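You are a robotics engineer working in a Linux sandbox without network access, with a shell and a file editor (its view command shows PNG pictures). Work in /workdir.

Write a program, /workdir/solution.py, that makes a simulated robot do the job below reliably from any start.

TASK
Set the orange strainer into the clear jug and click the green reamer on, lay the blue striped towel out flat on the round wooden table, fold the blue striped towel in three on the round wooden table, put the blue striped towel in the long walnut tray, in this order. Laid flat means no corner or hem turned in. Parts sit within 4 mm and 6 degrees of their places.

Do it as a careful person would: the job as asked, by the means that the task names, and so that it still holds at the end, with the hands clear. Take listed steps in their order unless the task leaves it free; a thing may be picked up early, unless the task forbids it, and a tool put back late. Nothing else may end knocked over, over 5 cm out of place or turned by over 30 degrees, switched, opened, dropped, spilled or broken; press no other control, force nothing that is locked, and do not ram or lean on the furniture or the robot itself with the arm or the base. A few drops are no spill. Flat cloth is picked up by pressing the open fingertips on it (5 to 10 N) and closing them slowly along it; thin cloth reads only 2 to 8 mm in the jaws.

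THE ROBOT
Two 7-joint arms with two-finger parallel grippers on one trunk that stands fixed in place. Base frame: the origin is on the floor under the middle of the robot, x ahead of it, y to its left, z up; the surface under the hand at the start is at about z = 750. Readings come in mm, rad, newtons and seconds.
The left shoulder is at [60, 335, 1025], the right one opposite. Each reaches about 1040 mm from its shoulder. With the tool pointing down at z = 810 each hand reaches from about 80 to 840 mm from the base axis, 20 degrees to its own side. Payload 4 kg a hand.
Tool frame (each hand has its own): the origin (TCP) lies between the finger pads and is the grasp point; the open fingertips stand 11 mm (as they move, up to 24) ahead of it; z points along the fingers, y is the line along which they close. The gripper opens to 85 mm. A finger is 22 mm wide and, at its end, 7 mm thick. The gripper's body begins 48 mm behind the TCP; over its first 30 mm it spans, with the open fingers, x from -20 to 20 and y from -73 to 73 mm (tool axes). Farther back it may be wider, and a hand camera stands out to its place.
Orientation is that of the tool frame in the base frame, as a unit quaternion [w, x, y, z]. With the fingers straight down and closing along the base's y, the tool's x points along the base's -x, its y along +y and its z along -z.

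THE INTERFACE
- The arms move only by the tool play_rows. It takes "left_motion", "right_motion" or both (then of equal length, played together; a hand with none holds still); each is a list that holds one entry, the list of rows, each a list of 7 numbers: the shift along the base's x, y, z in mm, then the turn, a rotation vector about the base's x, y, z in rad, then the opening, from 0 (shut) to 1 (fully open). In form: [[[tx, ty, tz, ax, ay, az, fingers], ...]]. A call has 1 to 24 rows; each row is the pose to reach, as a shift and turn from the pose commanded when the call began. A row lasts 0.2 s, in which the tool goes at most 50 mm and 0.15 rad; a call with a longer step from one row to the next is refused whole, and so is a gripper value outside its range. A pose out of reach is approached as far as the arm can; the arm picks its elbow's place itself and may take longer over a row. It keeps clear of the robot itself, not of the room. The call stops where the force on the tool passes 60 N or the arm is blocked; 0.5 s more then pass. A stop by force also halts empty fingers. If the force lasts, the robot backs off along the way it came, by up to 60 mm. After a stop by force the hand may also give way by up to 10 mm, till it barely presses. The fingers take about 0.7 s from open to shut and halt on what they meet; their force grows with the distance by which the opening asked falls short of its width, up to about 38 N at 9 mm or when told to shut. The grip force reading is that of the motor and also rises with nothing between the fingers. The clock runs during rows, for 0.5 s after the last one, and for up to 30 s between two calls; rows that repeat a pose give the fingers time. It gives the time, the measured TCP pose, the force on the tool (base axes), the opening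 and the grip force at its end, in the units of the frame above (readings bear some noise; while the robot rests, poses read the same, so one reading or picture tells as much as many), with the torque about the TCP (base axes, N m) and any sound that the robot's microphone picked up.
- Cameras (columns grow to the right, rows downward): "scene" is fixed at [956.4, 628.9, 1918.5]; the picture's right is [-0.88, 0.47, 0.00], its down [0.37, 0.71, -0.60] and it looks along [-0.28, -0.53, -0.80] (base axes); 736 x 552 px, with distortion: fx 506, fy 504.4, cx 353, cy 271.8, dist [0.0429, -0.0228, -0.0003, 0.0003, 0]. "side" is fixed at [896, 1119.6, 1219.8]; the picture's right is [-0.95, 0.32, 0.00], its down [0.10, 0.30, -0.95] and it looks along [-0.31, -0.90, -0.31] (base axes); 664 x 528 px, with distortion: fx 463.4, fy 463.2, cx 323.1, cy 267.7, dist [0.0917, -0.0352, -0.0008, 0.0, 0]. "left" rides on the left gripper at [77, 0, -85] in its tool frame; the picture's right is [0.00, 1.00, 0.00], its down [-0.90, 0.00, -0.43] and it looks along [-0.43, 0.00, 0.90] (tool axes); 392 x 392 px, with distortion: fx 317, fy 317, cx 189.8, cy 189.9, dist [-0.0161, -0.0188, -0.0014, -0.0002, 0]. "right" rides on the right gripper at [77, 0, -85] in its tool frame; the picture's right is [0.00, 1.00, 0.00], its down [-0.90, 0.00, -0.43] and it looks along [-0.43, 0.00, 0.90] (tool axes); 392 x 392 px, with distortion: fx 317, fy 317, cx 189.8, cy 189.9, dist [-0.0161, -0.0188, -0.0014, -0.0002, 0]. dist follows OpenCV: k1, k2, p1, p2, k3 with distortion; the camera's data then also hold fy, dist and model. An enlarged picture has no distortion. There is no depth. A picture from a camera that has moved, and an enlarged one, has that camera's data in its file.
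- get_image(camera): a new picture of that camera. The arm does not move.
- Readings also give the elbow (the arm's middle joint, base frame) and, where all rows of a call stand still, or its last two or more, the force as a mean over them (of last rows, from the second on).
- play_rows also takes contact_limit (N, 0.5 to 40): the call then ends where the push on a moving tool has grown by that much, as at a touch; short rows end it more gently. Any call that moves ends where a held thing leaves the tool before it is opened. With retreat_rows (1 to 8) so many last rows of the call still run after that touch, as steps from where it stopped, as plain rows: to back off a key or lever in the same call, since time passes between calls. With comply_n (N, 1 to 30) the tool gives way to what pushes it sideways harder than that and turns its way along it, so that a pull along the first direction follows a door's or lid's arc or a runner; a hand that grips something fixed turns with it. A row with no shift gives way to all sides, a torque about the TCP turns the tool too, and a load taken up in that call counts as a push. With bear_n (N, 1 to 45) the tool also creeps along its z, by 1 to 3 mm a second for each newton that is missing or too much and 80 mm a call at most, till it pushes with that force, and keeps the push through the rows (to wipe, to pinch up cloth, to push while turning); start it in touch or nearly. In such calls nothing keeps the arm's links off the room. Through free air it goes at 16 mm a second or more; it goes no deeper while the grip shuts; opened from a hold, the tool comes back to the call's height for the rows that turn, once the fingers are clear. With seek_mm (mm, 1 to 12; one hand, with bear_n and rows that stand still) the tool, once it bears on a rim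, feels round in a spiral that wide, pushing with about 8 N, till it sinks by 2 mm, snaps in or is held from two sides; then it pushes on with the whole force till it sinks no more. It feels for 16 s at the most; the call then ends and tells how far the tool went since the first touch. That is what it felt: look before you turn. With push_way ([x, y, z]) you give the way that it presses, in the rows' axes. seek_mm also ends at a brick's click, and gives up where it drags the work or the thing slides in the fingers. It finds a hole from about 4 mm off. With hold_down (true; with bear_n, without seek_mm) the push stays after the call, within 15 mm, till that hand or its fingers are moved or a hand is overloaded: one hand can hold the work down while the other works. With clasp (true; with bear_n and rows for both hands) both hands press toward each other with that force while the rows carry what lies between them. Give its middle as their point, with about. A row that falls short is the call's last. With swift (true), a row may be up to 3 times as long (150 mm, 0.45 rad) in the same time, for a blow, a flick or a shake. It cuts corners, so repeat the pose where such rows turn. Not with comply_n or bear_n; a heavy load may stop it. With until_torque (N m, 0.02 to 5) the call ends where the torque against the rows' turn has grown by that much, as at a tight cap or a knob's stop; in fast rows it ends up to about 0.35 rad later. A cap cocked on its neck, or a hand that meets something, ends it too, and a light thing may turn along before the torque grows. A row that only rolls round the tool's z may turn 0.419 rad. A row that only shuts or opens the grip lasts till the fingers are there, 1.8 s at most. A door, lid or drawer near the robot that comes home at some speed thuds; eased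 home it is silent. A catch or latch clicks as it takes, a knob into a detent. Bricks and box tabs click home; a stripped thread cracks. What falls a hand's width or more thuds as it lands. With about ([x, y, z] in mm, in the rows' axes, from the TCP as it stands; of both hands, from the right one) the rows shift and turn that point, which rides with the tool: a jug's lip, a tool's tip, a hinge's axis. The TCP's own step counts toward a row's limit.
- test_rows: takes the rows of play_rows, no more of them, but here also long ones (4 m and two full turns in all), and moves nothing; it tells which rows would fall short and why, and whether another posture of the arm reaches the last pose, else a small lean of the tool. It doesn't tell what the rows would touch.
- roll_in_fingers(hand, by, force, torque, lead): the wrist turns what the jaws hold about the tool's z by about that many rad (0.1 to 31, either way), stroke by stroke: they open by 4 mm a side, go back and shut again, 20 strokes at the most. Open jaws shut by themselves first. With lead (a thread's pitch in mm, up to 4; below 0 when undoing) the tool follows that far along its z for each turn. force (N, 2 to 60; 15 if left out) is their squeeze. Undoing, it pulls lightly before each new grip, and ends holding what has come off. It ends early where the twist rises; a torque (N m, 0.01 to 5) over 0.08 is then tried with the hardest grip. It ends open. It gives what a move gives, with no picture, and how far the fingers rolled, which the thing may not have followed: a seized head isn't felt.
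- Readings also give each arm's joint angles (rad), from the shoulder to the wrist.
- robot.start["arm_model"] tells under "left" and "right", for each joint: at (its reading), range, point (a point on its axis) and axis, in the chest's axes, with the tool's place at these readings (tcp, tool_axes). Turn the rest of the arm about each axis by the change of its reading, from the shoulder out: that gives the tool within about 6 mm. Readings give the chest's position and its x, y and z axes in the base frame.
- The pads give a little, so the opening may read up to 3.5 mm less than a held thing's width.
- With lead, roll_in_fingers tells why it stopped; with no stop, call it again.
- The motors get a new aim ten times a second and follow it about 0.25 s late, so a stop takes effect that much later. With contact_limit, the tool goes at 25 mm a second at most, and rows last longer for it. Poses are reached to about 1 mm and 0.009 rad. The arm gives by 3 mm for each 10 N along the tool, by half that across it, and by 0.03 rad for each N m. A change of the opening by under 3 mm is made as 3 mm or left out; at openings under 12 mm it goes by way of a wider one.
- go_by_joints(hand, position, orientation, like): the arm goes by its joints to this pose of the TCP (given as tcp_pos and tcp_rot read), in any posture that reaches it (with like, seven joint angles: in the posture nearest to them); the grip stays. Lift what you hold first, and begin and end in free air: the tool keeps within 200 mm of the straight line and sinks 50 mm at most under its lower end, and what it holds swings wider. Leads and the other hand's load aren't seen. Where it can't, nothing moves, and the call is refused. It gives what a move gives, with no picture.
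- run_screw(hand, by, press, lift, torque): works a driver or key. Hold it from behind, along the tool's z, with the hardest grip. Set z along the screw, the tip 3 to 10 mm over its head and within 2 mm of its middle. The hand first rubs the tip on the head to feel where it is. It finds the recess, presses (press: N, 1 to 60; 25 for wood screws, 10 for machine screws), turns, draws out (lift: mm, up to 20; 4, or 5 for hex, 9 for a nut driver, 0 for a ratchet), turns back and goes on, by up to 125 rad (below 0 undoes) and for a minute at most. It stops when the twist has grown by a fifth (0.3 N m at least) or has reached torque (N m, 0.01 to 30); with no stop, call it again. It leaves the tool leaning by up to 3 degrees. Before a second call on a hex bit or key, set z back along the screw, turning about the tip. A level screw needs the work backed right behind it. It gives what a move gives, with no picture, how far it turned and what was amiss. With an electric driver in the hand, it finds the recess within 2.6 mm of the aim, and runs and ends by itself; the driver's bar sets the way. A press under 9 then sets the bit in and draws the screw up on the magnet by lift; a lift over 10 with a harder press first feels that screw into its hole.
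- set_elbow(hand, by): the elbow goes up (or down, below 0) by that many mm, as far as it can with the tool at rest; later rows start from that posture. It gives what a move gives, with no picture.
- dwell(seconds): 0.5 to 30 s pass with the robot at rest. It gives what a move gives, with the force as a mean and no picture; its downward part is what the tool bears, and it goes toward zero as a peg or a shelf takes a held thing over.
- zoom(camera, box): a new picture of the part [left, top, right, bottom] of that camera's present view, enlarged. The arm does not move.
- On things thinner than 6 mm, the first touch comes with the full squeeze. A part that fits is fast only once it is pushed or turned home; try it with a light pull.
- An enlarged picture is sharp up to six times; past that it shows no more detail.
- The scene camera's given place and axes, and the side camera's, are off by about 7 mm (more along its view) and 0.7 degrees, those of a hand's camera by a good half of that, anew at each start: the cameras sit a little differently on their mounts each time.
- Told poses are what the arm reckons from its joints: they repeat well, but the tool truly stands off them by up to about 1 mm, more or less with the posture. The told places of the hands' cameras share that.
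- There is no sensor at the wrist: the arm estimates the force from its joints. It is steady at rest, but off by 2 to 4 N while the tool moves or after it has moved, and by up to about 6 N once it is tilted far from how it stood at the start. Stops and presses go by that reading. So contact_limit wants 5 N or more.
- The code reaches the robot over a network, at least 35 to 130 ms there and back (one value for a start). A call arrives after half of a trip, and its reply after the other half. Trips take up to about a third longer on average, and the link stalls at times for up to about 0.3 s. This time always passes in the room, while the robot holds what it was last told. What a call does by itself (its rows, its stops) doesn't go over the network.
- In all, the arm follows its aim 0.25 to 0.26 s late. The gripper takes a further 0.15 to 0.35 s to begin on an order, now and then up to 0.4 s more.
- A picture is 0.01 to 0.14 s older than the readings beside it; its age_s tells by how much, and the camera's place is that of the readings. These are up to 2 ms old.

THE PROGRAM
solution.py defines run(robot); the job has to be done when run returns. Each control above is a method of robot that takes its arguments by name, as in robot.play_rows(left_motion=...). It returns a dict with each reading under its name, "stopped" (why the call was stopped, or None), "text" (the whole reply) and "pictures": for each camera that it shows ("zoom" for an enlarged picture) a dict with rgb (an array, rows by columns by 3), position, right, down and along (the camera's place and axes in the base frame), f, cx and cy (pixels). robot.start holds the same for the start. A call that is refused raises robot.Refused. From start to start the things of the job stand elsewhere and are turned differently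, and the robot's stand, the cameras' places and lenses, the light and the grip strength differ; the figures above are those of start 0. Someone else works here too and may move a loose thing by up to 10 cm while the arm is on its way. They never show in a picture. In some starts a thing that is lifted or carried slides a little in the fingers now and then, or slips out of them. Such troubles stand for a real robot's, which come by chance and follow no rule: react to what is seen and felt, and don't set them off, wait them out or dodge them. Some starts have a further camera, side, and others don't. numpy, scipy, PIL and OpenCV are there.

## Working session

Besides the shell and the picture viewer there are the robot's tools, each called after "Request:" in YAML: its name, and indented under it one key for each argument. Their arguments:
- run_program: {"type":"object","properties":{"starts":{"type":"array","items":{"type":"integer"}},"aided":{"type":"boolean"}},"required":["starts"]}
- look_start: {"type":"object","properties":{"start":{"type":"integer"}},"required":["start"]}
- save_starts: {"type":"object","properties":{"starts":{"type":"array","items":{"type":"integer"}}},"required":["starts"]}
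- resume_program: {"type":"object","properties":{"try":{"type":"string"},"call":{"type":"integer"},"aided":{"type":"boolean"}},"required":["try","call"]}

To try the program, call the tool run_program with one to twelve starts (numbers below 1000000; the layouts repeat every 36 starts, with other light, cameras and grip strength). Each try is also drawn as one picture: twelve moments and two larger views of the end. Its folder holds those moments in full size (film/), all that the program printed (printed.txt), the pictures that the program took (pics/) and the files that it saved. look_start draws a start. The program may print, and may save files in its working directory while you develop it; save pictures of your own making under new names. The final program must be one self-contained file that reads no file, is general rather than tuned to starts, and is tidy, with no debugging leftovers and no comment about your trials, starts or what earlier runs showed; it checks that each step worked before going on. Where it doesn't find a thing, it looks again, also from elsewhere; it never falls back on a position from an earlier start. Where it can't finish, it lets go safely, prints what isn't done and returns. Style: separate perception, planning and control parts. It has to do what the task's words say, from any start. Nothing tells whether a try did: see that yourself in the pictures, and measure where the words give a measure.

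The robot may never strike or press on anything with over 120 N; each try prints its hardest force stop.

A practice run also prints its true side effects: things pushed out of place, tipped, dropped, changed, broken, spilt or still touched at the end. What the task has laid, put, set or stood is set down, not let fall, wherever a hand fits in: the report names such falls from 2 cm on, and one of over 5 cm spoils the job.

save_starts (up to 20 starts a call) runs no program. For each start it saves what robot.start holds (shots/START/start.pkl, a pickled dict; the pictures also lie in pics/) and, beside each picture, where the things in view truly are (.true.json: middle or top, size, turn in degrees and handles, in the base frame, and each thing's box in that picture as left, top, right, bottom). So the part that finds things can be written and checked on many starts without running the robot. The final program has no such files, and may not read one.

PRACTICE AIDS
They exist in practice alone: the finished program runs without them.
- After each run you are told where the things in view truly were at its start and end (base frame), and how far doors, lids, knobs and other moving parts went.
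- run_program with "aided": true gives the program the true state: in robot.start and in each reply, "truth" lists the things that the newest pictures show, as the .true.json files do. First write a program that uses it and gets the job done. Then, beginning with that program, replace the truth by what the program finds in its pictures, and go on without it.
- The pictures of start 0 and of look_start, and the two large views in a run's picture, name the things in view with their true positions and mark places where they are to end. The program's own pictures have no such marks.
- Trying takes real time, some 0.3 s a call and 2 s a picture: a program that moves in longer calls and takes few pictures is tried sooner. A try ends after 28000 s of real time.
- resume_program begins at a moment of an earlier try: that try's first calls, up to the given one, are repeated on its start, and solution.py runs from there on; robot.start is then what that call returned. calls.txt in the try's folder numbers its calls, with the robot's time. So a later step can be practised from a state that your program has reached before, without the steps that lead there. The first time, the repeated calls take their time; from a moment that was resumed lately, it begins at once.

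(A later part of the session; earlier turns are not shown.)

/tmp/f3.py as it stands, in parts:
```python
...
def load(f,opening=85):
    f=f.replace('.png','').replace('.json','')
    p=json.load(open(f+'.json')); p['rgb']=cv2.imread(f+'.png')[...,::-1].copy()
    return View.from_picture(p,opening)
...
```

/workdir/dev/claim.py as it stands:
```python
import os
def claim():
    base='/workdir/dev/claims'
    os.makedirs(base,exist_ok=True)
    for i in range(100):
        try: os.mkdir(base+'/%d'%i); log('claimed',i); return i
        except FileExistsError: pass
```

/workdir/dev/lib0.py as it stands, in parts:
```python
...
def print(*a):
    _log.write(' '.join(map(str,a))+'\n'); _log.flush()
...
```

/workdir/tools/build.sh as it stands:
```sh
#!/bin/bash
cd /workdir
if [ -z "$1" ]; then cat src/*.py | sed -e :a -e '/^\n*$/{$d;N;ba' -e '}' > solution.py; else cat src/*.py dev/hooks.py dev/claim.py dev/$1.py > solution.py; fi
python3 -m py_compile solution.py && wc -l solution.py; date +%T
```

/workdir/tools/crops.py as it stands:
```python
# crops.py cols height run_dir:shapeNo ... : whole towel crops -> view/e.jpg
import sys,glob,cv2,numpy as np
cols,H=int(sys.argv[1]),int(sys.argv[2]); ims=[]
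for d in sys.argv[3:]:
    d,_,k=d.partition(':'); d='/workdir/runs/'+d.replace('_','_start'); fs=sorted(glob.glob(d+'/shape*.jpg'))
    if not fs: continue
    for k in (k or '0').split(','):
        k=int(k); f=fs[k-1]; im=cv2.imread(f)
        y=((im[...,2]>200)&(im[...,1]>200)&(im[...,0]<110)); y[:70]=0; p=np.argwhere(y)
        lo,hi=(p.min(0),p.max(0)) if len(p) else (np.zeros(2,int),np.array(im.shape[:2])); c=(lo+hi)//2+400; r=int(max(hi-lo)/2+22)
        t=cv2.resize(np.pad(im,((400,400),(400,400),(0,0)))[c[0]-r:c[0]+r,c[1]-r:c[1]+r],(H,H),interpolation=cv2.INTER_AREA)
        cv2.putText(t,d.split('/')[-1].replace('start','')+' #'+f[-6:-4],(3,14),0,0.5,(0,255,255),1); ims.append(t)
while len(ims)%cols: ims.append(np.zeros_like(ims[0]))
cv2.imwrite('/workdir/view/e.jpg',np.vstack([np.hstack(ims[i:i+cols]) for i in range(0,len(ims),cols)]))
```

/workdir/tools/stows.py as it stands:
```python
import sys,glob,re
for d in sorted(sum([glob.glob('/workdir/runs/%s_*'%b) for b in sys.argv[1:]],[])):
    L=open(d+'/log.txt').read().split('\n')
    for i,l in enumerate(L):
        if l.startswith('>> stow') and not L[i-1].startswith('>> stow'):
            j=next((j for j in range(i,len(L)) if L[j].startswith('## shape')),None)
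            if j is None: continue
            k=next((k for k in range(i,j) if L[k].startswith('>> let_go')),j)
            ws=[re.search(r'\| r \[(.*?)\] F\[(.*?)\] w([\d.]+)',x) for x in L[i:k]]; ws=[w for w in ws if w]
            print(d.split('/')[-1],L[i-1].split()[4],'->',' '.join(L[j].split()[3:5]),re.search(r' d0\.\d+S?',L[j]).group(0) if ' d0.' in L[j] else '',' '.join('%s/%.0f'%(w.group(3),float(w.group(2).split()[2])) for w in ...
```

```bash
cd /workdir; cat src/50_base.py src/52_press.py; cat tools/tidy.py; python3 tools/tidy.py
```

```text
# ======================================================================================
# The task
# ======================================================================================

TRAVEL_HEIGHT = 170.0
MOST_FAILURES_IN_A_ROW = 7
SURVEY_TARGETS = [(600, 60), (600, -240), (600, -540), (800, -560), (800, -200), (800, 160),
                  (480, 300), (480, -50), (480, -400)]


def report(failure):
    print(f"A step failed: {failure}.")


def repeat_till_done(next_step, recover, most):
    """Calls `next_step` till it tells that all is done, and `recover` after each failure; tells whether it did."""
    failures_in_a_row = 0
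    for _ in range(most):
        try:
            if next_step():
                return True
            failures_in_a_row = 0
        except StepFailed as failure:
            report(failure)
            for _ in range(3):
                with suppress(StepFailed):
                    recover()
                    break
            failures_in_a_row += 1
            if failures_in_a_row == MOST_FAILURES_IN_A_ROW:
                break
    return False


class Workplace:
    """The robot with what it knows of the table and the things on it."""

    def __init__(self, robot):
        self.arms = Arms(robot)
        self.planner = Planner(self.arms.shoulders)
        self.table_centre = None

    def carry(self, waypoints, step=CARRY, keep_end=False):
        """Takes the hands through waypoints, leaning them as reach and clearance demand."""
        for hand in waypoints:
            self.arms.raise_elbow(hand)
        self.arms.follow(self.planner.paths(self.arms.pose, waypoints, step, keep_end), step)

    def carry_unturned(self, shifts, step):
        """Takes both hands through the same shifts; they keep their leans if reach and clearance allow it."""
        waypoints = {hand: [altered(pose, shift) for shift in shifts] for hand, pose in self.arms.pose.items()}
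        paths = subdivide({hand: np.array([self.arms.pose[hand], *waypoints[hand]]) for hand in HANDS}, step, ROW_TURN)
        if all(self.planner.costs(hand, paths[hand][1:]).max() < OUT_OF_BOUNDS for hand in HANDS):
            self.arms.follow(paths, step)
        else:
            self.carry(waypoints, step)

    def travel(self, goals, height=TRAVEL_HEIGHT, step=FAST):
        """Takes the hands up, over all things and down to their goals; an empty arm that gets twisted begins anew."""
        empty, safe = [hand for hand in goals if not self.arms.holds(hand)], TABLE_Z + height
        for last_try in (False, True):
            for hand in filter(self.arms.is_twisted, empty):
                self.untwist(hand)
            try:
                self.carry({hand: [altered(end, height=max(end[HEIGHT], safe)) for end in (self.arms.pose[hand], goal)]
                            + [goal] for hand, goal in goals.items()}, step, keep_end=True)
            except StepFailed:
                if last_try or not any(map(self.arms.is_twisted, empty)):
                    raise
            if not any(map(self.arms.is_twisted, empty)):
                return

    def rest_pose(self, hand):
        return make_pose(self.arms.shoulders[hand] + vec(430, 110 * SIDE[hand], -25), 0.0)

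    def untwist(self, hand):
        """Lifts an empty hand clear and takes it to its rest by the joints."""
        rise = TABLE_Z + 250 - self.arms.pose[hand][HEIGHT]
        if rise > 0:
            with suppress(StepFailed):
                self.arms.shift([hand], rise * UP)
        self.arms.go_in_usual_posture(hand, self.rest_pose(hand))

    def withdraw(self, hand):
        self.travel({hand: self.rest_pose(hand)})

    def choose(self, hand, choices):
        return self.planner.best(hand, choices, self.arms.pose[OTHER[hand]])[0]

    def look(self, hand, target, distance, heading, slant=0.0):
        """A view of a target; the other hand makes room unless it holds something."""
        other, goals = OTHER[hand], {}
        if not self.arms.holds(other) and norm(self.arms.pose[other] - self.rest_pose(other)) > 10:
            goals[other] = self.rest_pose(other)
        holding = self.arms.holds(hand)
        choices = self.planner.looks(target, distance, heading, slant, 0.0 if holding else FULL_OPENING)
        goals[hand] = self.planner.best(hand, choices, goals.get(other, self.arms.pose[other]))[0]
        self.travel(goals, *((0.0, CARRY) if holding else ()))
        return self.arms.view(hand)

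    def survey(self):
        """Finds the table and its two trays, from ever more places till all are found."""
        for hand in HANDS:
            with suppress(StepFailed):
                self.untwist(hand)
        views = []
        for ahead, left in SURVEY_TARGETS:
            target = vec(ahead, left, TABLE_Z)
            try:
                views.append(self.look("right", target, 620, 0.7 * self.planner.bearing("right", target)))
                if len(views) >= 3:
                    self.table_centre = find_table(views, vec(700, 0))
                    for name, tray in TRAYS.items():
                        self.planner.obstacles[name] = find_tray(views, self.table_centre, 450, **tray)
                    return
            except StepFailed as failure:
                report(failure)
        raise StepFailed("the table with its two trays was not found")

    def relocate_tray(self, name):
        """Looks where a tray is by now."""
        for distance, slant in ((480, 0), (620, 12), (620, 24)):
            known = at_height(self.planner.obstacles[name].centre, TABLE_Z)
            view = self.look("right", known, distance, self.planner.bearing("right", known), slant)
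            with suppress(StepFailed):
                self.planner.obstacles[name] = find_tray([view], known, 150, **TRAYS[name])
                return self.planner.obstacles[name]
        raise StepFailed(f"the {name} was not found")


PARTS = (JUG, STRAINER, REAMER)
BASE_OF = {STRAINER: JUG, REAMER: STRAINER}
GRIP_HEIGHT = {STRAINER: 5.0, REAMER: 8.5}  # of the lowest fingertip over a part's foot
GRASP_OPENING = {STRAINER: FULL_OPENING, REAMER: 54.0}
CLICK_FORCE = 34.0
PRESS_STEPS = ["set the strainer into the jug", "click the reamer on"]


class PressWork:
    """Assembles the citrus press with the right hand."""

    def __init__(self, place):
        self.place, self.arms, self.planner = place, place.arms, place.planner
        self.feet = {}
        self.held, self.held_tilt = None, 0.0

    # ---------------------------------------------------------------- looking

    def tray_middle(self):
        middle = self.planner.obstacles["press tray"].centre
        return at_height(middle, self.planner.surface(middle))

    def calibrate(self):
        """Works out how the hand's camera is mounted, from the parts as seen from several sides and distances."""
        target = self.tray_middle()
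        bearing = self.planner.bearing("right", target)
        for nearest in (290, 330, 370):
            views = [self.place.look("right", target + 30 * UP, nearest + farther, bearing + turn, slant)
                     for farther, turn, slant in ((170, 0, 0), (0, -55, 0), (0, 55, 0), (0, 0, 12), (-30, 0, 0))]
            sightings = []
            for part in PARTS:
                found = [self.find_standing(part, view, target, 150) for view in views]
                seen = {number: foot + SEEN_AT[part] * UP for number, (foot, score) in enumerate(found)
                        if score > part.least_score}
                if len(seen) >= 3 and np.ptp(list(seen.values()), axis=0).max() < 20:
                    sightings.append(seen)
            if len(sightings) >= 2:
                error, misfit = fit_mount(views, sightings)
                if misfit < 2.5:
                    self.arms.mount_error["right"] = error
                    for view in views:
                        self.note_parts(view.remounted(error), target, 150)
                    return
        raise StepFailed("the parts of the press were not seen well enough")

    def seat_of(self, part):
        base = BASE_OF[part]
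        return self.feet[base] + (base.height - SINK[part]) * UP

    def is_on(self, part):
        return part in self.feet and bool(self.feet[part][2] > TABLE_Z + 30)

    def note(self, part, foot):
        self.feet[part] = foot
        self.planner.obstacles[part.name] = Block.cylinder(foot, part.radius, foot[2] + part.height)

    def find_standing(self, part, view, around, reach, rise=0.0):
        """A part whose foot is at a height over the tray or the table, and its score."""
        foot, score = part.find(view, at_height(around, self.planner.surface(around) + rise), reach)
        if foot[2] != self.planner.surface(foot) + rise:
            foot, score = part.find(view, at_height(foot, self.planner.surface(foot) + rise), 10)
        return foot, score

    def note_parts(self, view, around, reach):
        """Notes where the view shows the parts, on their own or assembled; returns those that it shows."""
        found = {part: self.find_standing(part, view, around, reach) for part in PARTS if part is not self.held}
        if STRAINER in found:
            rise = JUG.height - SINK[STRAINER]
            foot, score = self.find_standing(STRAINER, view, around, reach, rise)
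            if score > max(found[STRAINER][1], STRAINER.least_score):
                found[STRAINER], found[JUG] = (foot, score), (foot - rise * UP, 1.0)
                if REAMER in found:
                    seat = foot + (STRAINER.height - SINK[REAMER]) * UP
                    foot, score = REAMER.find(view, seat, 10)
                    if norm(foot - seat) < 20:
                        found[REAMER] = (foot, score)
        seen = [part for part, (_, score) in found.items() if score > part.least_score]
        for part in seen:
            self.note(part, found[part][0])
        return seen

    def locate(self, part):
        """The foot of a part, as seen from close above it; follows a part that has been moved."""
        sights, misses = ((170, 0, 0), (260, 35, 10), (340, -35, 16), (460, 0, 0), (460, 0, 24)), 0
        for _ in range(8):
            known = self.feet.get(part, self.tray_middle())
            distance, turn, slant = sights[misses]
            view = self.place.look("right", known + part.height * UP, distance,
                                   self.planner.bearing("right", known) + turn, slant)
            if part not in self.note_parts(view, known, 0.7 * distance):
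                misses += 1
            elif misses > 1 or norm(self.feet[part] - known) > 12:
                misses = 0
            else:
                return self.feet[part]
            if misses == len(sights):
                break
        raise StepFailed(f"the {part.name} was not found upright")

    # ---------------------------------------------------------------- handling

    @contextmanager
    def touching(self, *parts):
        """Lets the planner bring the hand to parts that it otherwise keeps clear of."""
        blocks = {part.name: self.planner.obstacles.pop(part.name)
                  for part in parts if part.name in self.planner.obstacles}
        try:
            yield
        finally:
            self.planner.obstacles.update(blocks)

    def holding_poses(self, part, foot, opening):
        """All poses in which the hand could hold an upright part with its foot at a place."""
        poses = self.planner.level_poses("right", foot, opening, 40)
        tilt = np.radians(norm(poses[:, LEAN]))
        poses[:, HEIGHT] += GRIP_HEIGHT[part] + 11 * np.sin(tilt) + 8 * np.cos(tilt)
        poses[:, PLACE] += (8 + FINGERTIP - fingertip_reach(2 * part.radius)) * tool_axes(poses)[..., 2]
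        return poses

    def lift(self, rise):
        self.arms.shift(["right"], (0, 0, rise), SLOW)
        self.arms.adopt_reading("right")

    def take(self, part):
        """Grips a part in a way that also serves at its seat, and lifts it over the height of that seat."""
        foot, seat = self.feet[part], self.seat_of(part)
        with self.touching(part):
            poses = self.holding_poses(part, foot, GRASP_OPENING[part])
            at_seat = penalty(self.planner.reach_margin("right", self.holding_poses(part, seat + 30 * UP, 0)), 25)
            turn = (poses[:, YAW] - self.planner.bearing("right", foot)) / 90
            grasp = self.place.choose("right", (poses, at_seat + turn ** 2))
            above = altered(grasp, (0, 0, max(seat[2] - foot[2], 0) + SINK[part] + 20))
            self.place.travel({"right": above}, height=0.0)
        self.arms.move({"right": altered(grasp, (0, 0, part.height + 10))}, SLOW)
        again, score = part.find(self.arms.view("right"), foot, 10)
        if score < 0.7 * part.least_score or norm(again - foot) > 6:
            raise StepFailed(f"the {part.name} is no longer where it was seen")
        if self.arms.lower_to_touch("right", grasp, 7) > grasp[HEIGHT] + 3:
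            raise StepFailed(f"the fingers met something beside the {part.name}")
        self.arms.set_opening(["right"], 0.0)
        if abs(self.arms.width("right") - 2 * part.radius) > 5:
            raise StepFailed(f"the hand missed the {part.name}")
        self.held, self.held_tilt = part, grasp[LEAN] @ direction(grasp[YAW])
        del self.planner.obstacles[part.name]
        self.arms.move({"right": altered(above, opening=0.0)}, 20)

    def pose_holding_at(self, foot):
        """The best pose that has the held part upright with its foot at a place, and room to open the fingers."""
        poses = self.holding_poses(self.held, foot, self.release_opening())
        poses = poses[np.abs(np.sum(poses[:, LEAN] * direction(poses[:, YAW]), axis=1) - self.held_tilt) < 0.5]
        turn = (poses[:, YAW] - self.arms.pose["right"][YAW]) / 60
        return altered(self.place.choose("right", (poses, turn ** 2)), opening=0.0)

    def release_opening(self):
        return 2 * self.held.radius + 11

    def release(self, foot):
        self.arms.set_opening(["right"], self.release_opening())
        self.note(self.held, foot)
        self.held = None
        self.lift(55)

    def set_on_base(self):
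        """Lowers the held part into its base, and feels round for the opening if it comes to bear on the rim."""
        part = self.held
        self.locate(BASE_OF[part])
        if part is REAMER and not self.is_on(STRAINER):
            raise StepFailed("the strainer is no longer in the jug")
        with self.touching(JUG, BASE_OF[part]):
            seated = self.pose_holding_at(self.seat_of(part))
            above = altered(seated, (0, 0, SINK[part] + 14))
            self.place.carry({"right": [altered(above, (0, 0, 12)), above]}, 20, keep_end=True)
        excess = self.arms.lower_to_touch("right", altered(seated, (0, 0, -10)), 6) - seated[HEIGHT]
        if SINK[part] / 2 < excess < SINK[part] + 8:
            excess = self.arms.bear("right", 10, seek_mm=5) - seated[HEIGHT]
        if not -4 < excess <= SINK[part] / 2:
            self.lift(SINK[part] + 25)
            raise StepFailed(f"the {part.name} does not go into its place")

    def put_back(self):
        """Stands a held part on a free spot of the tray, and takes the hand clear."""
        if self.held and self.arms.holds("right"):
            spots = self.tray_middle() + np.mgrid[-50:51:10, -50:51:10, 0:1].reshape(3, -1).T
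            room = np.min([norm(spots[:, :2] - self.feet[part][:2]) for part in self.feet if part is not self.held],
                          axis=0)
            for spot in spots[np.argsort(np.abs(room - 95))]:
                with suppress(StepFailed):
                    pose = self.pose_holding_at(spot)
                    break
            else:
                raise StepFailed(f"there is no room to put the {self.held.name} down")
            self.place.travel({"right": altered(pose, (0, 0, 25))}, height=125.0, step=CARRY)
            self.arms.lower_to_touch("right", altered(pose, (0, 0, -10)), 6)
            self.release(spot)
        elif self.held:
            below = self.arms.pose["right"][:2]
            self.feet[self.held], self.held = at_height(below, self.planner.surface(below)), None
        self.arms.set_opening(["right"], min(self.arms.width("right") + 11, FULL_OPENING))
        self.lift(max(TABLE_Z + 130 - self.arms.pose["right"][HEIGHT], 1.0))

    # ---------------------------------------------------------------- the steps

    def mount(self, part):
        if BASE_OF[part] not in self.feet:
            self.locate(BASE_OF[part])
            self.locate(part)
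        self.take(part)
        self.set_on_base()
        if part is REAMER:  # the fingers have no room to open inside the strainer
            pose, rim = self.arms.pose["right"], self.feet[STRAINER][2] + STRAINER.height
            sunk = rim + 1 - lowest_fingertip(altered(pose, opening=2 * REAMER.radius))
            self.arms.shift(["right"], (0, 0, max(sunk, 0)), SLOW)
        self.release(self.seat_of(part))

    def press_reamer_down(self):
        """Presses on the reamer's tip with the shut fingers, which leave it free to find its own middle."""
        if norm(self.feet[REAMER] - self.seat_of(REAMER)) > 4:
            return self.mount(REAMER)
        with self.touching(REAMER):
            poses = self.planner.level_poses("right", self.feet[REAMER] + REAMER.height * UP, 0.0, 30)
            on_top = self.place.choose("right", (poses, ((poses[:, YAW] - self.arms.pose["right"][YAW]) / 60) ** 2))
            self.place.travel({"right": altered(on_top, (0, 0, 25))}, height=0.0)
        if abs(self.arms.lower_to_touch("right", altered(on_top, (0, 0, -10)), 6) - on_top[HEIGHT]) < 10:
            self.arms.bear("right", CLICK_FORCE)
        self.lift(40)

    def next_step(self):
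        """Looks at the press and does what is next; tells whether it was already complete."""
        if not self.feet:
            self.calibrate()
        self.locate(STRAINER)
        if not self.is_on(STRAINER):
            self.mount(STRAINER)
            return False
        self.locate(REAMER)
        if not self.is_on(REAMER):
            self.mount(REAMER)
        elif not self.arms.heard_click:
            self.press_reamer_down()
        else:
            return True
        return False

    def finish(self):
        """Does the two steps; returns those that are not done."""
        if repeat_till_done(self.next_step, self.put_back, 14):
            return []
        return PRESS_STEPS[self.is_on(STRAINER):]


import sys; sys.path.insert(0,'/workdir/tools')
from off import *
import pickle
out=[]
for d in sorted(sum([glob.glob('/workdir/runs/%s_*'%b) for b in sys.argv[1:]],[])):
    if not os.path.exists(d+'/log.txt') or not re.search('>> fold|DONE 3',open(d+'/log.txt').read()): continue
    for pair in right_pairs(d)[::-1][:4]:
        try: S,vs=shape_of(pair)
        except Exception as e: continue
        r=S.rectangle()
        if S.cut.any() or not(0.25<S.area/TOWEL_AREA<0.45) or r.size[1]<255: continue
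        inner=distance_to(~S.mask)>8
        a=np.degrees(np.angle(S.stripes[inner]))/2+90; miss=np.abs(wrap(a-r.angle,180))
        im,seen=S.grid.draw(vs[0]); c=S.grid.index(r.centre)
        M=cv2.getRotationMatrix2D((float(c[1]),float(c[0])),-r.angle,1); M[:,2]+=np.array([180,120])-c[::-1]
        t=cv2.warpAffine(np.clip(im,0,255).astype(np.uint8),M,(360,240))[...,::-1].copy()
        out.append(dict(tag=d.split('/')[-1].replace('start','')+':'+os.path.basename(pair[0])[:3],size=r.size,area=S.area,d15=(miss>15).mean(),d25=(miss>25).mean(),seam=S.has_seam(),im=t))
pickle.dump(out,open('/workdir/view/tidy.pkl','wb')); print(len(out))
0
```

```bash
cd /workdir; cp -r src src_bak_0640; cat > tools/lint.py <<'EOF'
import ast,re,sys,collections
src=open('/workdir/solution.py').read(); tree=ast.parse(src)
words=collections.Counter(re.findall(r'[A-Za-z_]\w*',src))
defs=set()
for n in ast.walk(tree):
    if isinstance(n,(ast.FunctionDef,ast.ClassDef)): defs.add(n.name)
    if isinstance(n,ast.Name) and isinstance(n.ctx,ast.Store): defs.add(n.id)
    if isinstance(n,ast.Attribute) and isinstance(n.ctx,ast.Store): defs.add(n.attr)
    if isinstance(n,ast.alias): defs.add(n.asname or n.name)
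    if isinstance(n,ast.arg): defs.add(n.arg)
print('used once:',sorted(d for d in defs if words[d]<2))
loads=collections.Counter(n.attr for n in ast.walk(tree) if isinstance(n,ast.Attribute) and isinstance(n.ctx,ast.Load))
print('attrs never read:',{n.attr for n in ast.walk(tree) if isinstance(n,ast.Attribute) and isinstance(n.ctx,ast.Store) and not loads[n.attr]})
for c in ast.walk(tree):
    if isinstance(c,ast.ClassDef):
        for f in c.body:
            if isinstance(f,ast.FunctionDef) and not f.name.startswith('__') and not loads[f.name]: print('method unused',c.name,f.name)
            if isinstance(f,ast.AnnAssign) and not loads[f.target.id]: print('field unused',c.name,f.target.id)
for f in ast.walk(tree):
    if isinstance(f,ast.FunctionDef):
        st={n.id for n in ast.walk(f) if isinstance(n,ast.Name) and isinstance(n.ctx,ast.Store)}|{a.arg for a in f.args.args}
        ld={n.id for n in ast.walk(f) if isinstance(n,ast.Name) and isinstance(n.ctx,ast.Load)}
        if st-ld-{'_','self'}: print('unused local',f.name,st-ld-{'_','self'})
for i,l in enumerate(src.split('\n'),1):
    if len(l)>120: print(i,len(l),l.strip()[:100])
print(re.findall(r'\bopen\(|imwrite|pickle|truth|debug|TODO',src))
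EOF
tools/build.sh; python3 tools/lint.py; python3 tools/tidy.py 074 075 076 077 078 079
```

```text
2007 solution.py
06:36:41
used once: []
attrs never read: set()
538 122 if length < 0.7 * chord or np.median(offsets) > 0.1 * chord or min(across[:10].mean(), across[-10:].
1658 123 """Pulls a heap long by the middle of a hem. What look like its corners may be folds; those that tra
1730 123 if 215 < norm(held - corner.place) < 320 and abs(wrap(corner.heading(0) - angle_of(held - corner.pla
1748 123 self.carry_between([self.lane.at(along, left + slope * (along - end), height) for along, left, heigh
1749 121 span, self.lane.angle + 90 + LAYING_SKEW, lean=way * HEM_LEAN * self.lane.axis, slants=slants)
1768 121 self.lay_hem([(far - 60, 60, hang + 55), (far, 100, hang + 45), (far - 55, 40, hang), (far - 110, 35
1773 121 choices = {hand: self.planner.strokes(hand, spot, stroke, opening, heading_cost) for hand, spot in s
1783 121 """Slides the towel under both hands by its far or near short hem (way 1 or -1), by the first possib
1788 123 return self.slide({hand: hem + SIDE[hand] * (width / 2 - inset) * left_of(axis) for hand in HANDS}, 
1933 122 self.slide({"right": tray.centre + (TOWEL_WIDTH / 2 - 20) * axis}, 10 * axis, 50.0, near_axis(tray.a
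[]
90
```

```bash
cd /workdir; python3 - <<'EOF'
import pickle,cv2,numpy as np
o=pickle.load(open('view/tidy.pkl','rb'))
o.sort(key=lambda e:-e['d15'])
print([round(e['d15'],3) for e in o])
ims=[]
for e in o[:24]:
    t=e['im'].copy(); cv2.putText(t,'%s d%.3f/%.3f %s'%(e['tag'],e['d15'],e['d25'],'S' if e['seam'] else ''),(3,14),0,0.5,(0,255,255),1); ims.append(t)
cv2.imwrite('view/e.jpg',np.vstack([np.hstack(ims[i:i+4]) for i in range(0,24,4)]))
EOF
```

```text
[np.float64(0.884), np.float64(0.467), np.float64(0.305), np.float64(0.208), np.float64(0.144), np.float64(0.126), np.float64(0.113), np.float64(0.106), np.float64(0.046), np.float64(0.042), np.float64(0.032), np.float64(0.027), np.float64(0.026), np.float64(0.022), np.float64(0.022), np.float64(0.022), np.float64(0.021), np.float64(0.018), np.float64(0.018), np.float64(0.018), np.float64(0.017), np.float64(0.017), np.float64(0.015), np.float64(0.014), np.float64(0.013), np.float64(0.013), np.float64(0.011), np.float64(0.008), np.float64(0.008), np.float64(0.007), np.float64(0.007), np.float64(0.006), np.float64(0.006), np.float64(0.006), np.float64(0.005), np.float64(0.005), np.float64(0.005), np.float64(0.005), np.float64(0.005), np.float64(0.005), np.float64(0.005), np.float64(0.004), np.float64(0.004), np.float64(0.003), np.float64(0.003), np.float64(0.003), np.float64(0.003), np.float64(0.003), np.float64(0.002), np.float64(0.002), np.float64(0.002), np.float64(0.002), np.float64(0.002), np.float64(0.002), np.float64(0.001), np.float64(0.001), np.float64(0.001), np.float64(0.001), np.float64(0.001), np.float64(0.001), np.float64(0.0), np.float64(0.0), np.float64(0.0), np.float64(0.0), np.float64(0.0), np.float64(0.0), np.float64(0.0), np.float64(0.0), np.float64(0.0), np.float64(0.0), np.float64(0.0), np.float64(0.0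), np.float64(0.0), np.float64(0.0), np.float64(0.0), np.float64(0.0), np.float64(0.0), np.float64(0.0), np.float64(0.0), np.float64(0.0), np.float64(0.0), np.float64(0.0), np.float64(0.0), np.float64(0.0), np.float64(0.0), np.float64(0.0), np.float64(0.0), np.float64(0.0), np.float64(0.0), np.float64(0.0)]
```

View /workdir/view/e.jpg

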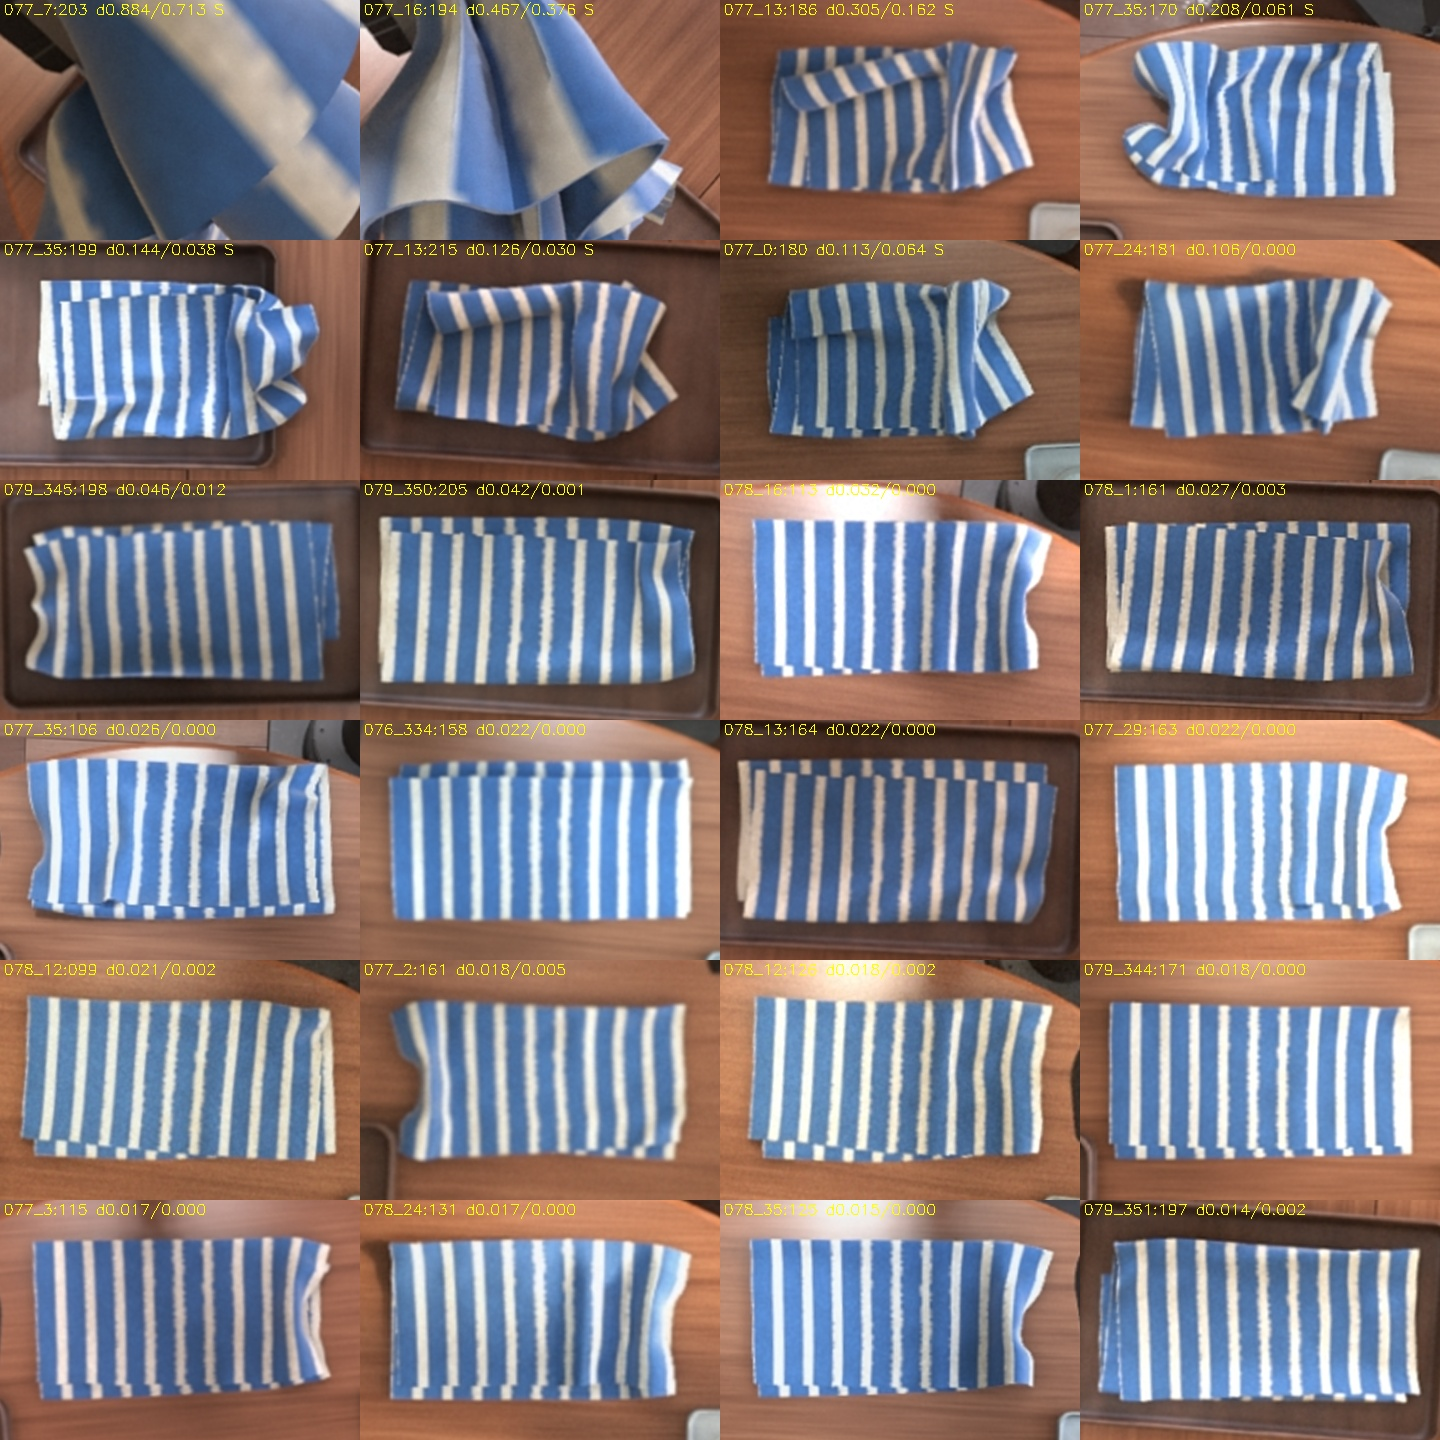

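```bash
cd /workdir; python3 tools/stows.py 079; python3 tools/crops.py 4 400 079_346:6,7,8 079_345:0 079_347:0 079_353:0 079_350:5,6; grep -E "^## shape" runs/079_start346/log.txt | tail -3 | cut -c1-250
```

```text
079_start344 155x303 -> A0.327 155x294  d0.000 71.2/1 69.2/5 70.7/5 71.2/8 46.0/17 44.7/10 20.0/15 19.2/6 7.3/8 7.3/-1 7.3/-1 6.8/1 6.8/0
079_start345 158x307 -> A0.336 158x314  d0.049 71.9/-0 69.5/4 70.0/8 47.3/17 46.9/11 22.9/14 22.4/6 4.8/6 4.8/0 4.8/1 4.8/0 4.8/1
079_start346 159x302 -> A0.343 160x306  d0.000 69.4/-1 71.0/8 48.0/18 47.7/12 23.7/18 22.4/4 6.1/5 4.8/-1 4.8/0 4.8/0 4.8/-1
079_start346 r -> A0.343 161x299  d0.002 71.0/-1 71.0/7 47.4/11 47.4/10 23.0/13 22.7/7 6.4/8 5.1/-2 5.1/-1 5.1/-2 5.1/-0 5.1/-2
079_start347 158x305 -> A0.341 170x305  d0.000 72.1/-1 70.0/5 47.6/14 47.3/10 23.1/15 22.1/6 5.1/6 5.1/1 5.1/1 5.1/2 4.8/3
079_start348 156x302 -> A0.347 163x311  d0.000 69.9/1 71.1/9 48.0/17 46.8/12 22.5/17 21.6/6 5.7/8 5.1/-1 5.1/-0 5.1/-0 5.1/-1
079_start349 159x308 -> A0.345 159x315  d0.005 69.9/0 71.6/9 48.4/20 47.6/10 22.3/16 22.0/6 4.9/6 4.9/-3 4.9/-2 4.9/-1 4.9/-1
079_start350 157x305 -> A0.330 161x293  d0.003 71.3/1 72.3/11 48.5/18 47.9/11 23.1/14 22.4/6 7.9/8 7.9/-1 7.9/12 22.1/2 22.4/14 45.9/-0 46.9/12 70.0/0 70.0/0 85.1/0 85.1/-1 85.1/1
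079_start350 r -> A0.343 160x303  d0.040 70.0/1 71.3/11 47.9/19 47.2/12 21.4/18 21.1/7 4.3/6 4.3/-2 4.3/-1 4.3/0 4.0/-1
079_start351 157x309 -> A0.348 161x316  d0.015 70.0/1 71.2/6 48.0/14 48.0/11 21.2/14 22.4/8 10.0/11 4.8/-1 4.8/1 4.8/0 4.8/-1
079_start352 155x303 -> A0.340 161x300  d0.000 70.4/1 72.0/11 48.0/24 47.2/13 22.4/17 22.0/6 6.0/6 5.2/1 5.2/1 4.8/2 4.8/2
079_start353 159x303 -> A0.364 172x320  d0.000 70.5/1 70.5/3 71.2/7 48.0/18 47.2/12 21.2/16 20.5/6 6.0/6 5.5/-1 5.2/-2 5.2/1 5.2/-1
079_start354 156x301 -> A0.339 158x296  d0.001 70.5/-2 70.5/3 70.8/4 47.2/13 46.8/9 22.0/15 21.2/6 6.8/6 6.8/-1 6.8/-2 6.5/0 6.5/-2
079_start355 156x306 -> A0.344 160x319  d0.054 70.4/1 70.8/5 71.3/8 47.1/17 46.7/10 22.1/17 21.2/4 5.3/7 5.3/-0 5.3/-1 4.8/1 4.8/0
079_start355 r -> A0.240 144x306  d0.288 69.9/3 70.4/3 70.8/8 46.5/14 46.5/12 21.6/14 21.6/10 4.8/8 4.8/0 4.8/-1 4.8/-0 4.8/1
079_start355 159x297 -> A0.319 155x300  d0.009 70.4/2 70.4/5 70.8/8 46.7/16 46.5/11 22.8/17 22.3/4 5.5/8 5.5/0 5.5/0 5.3/0 5.3/-1
## shape 6 A0.344 159x302 q148x300/2/80 h[303, 304] d0.000 cut 0 [([388, -477], 1, 1), ([547, -478], -1, 1), ([544, -175], 1, 1), ([396, -176], -1, 1)] 
## shape 7 A0.343 160x306 q152x299/14/53 h[300, 291] d0.000 cut 0 [([600, -665], -1, 1), ([900, -681], 1, 1), ([909, -541], -1, 1), ([619, -506], 1, 0)] 
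## shape 8 A0.343 161x299 q157x288/14/57 h[299, 288] d0.002 cut 0 [([589, -688], -1, 1), ([875, -680], 1, 0), ([877, -535], -1, 1), ([585, -530], 1, 1)] 
```

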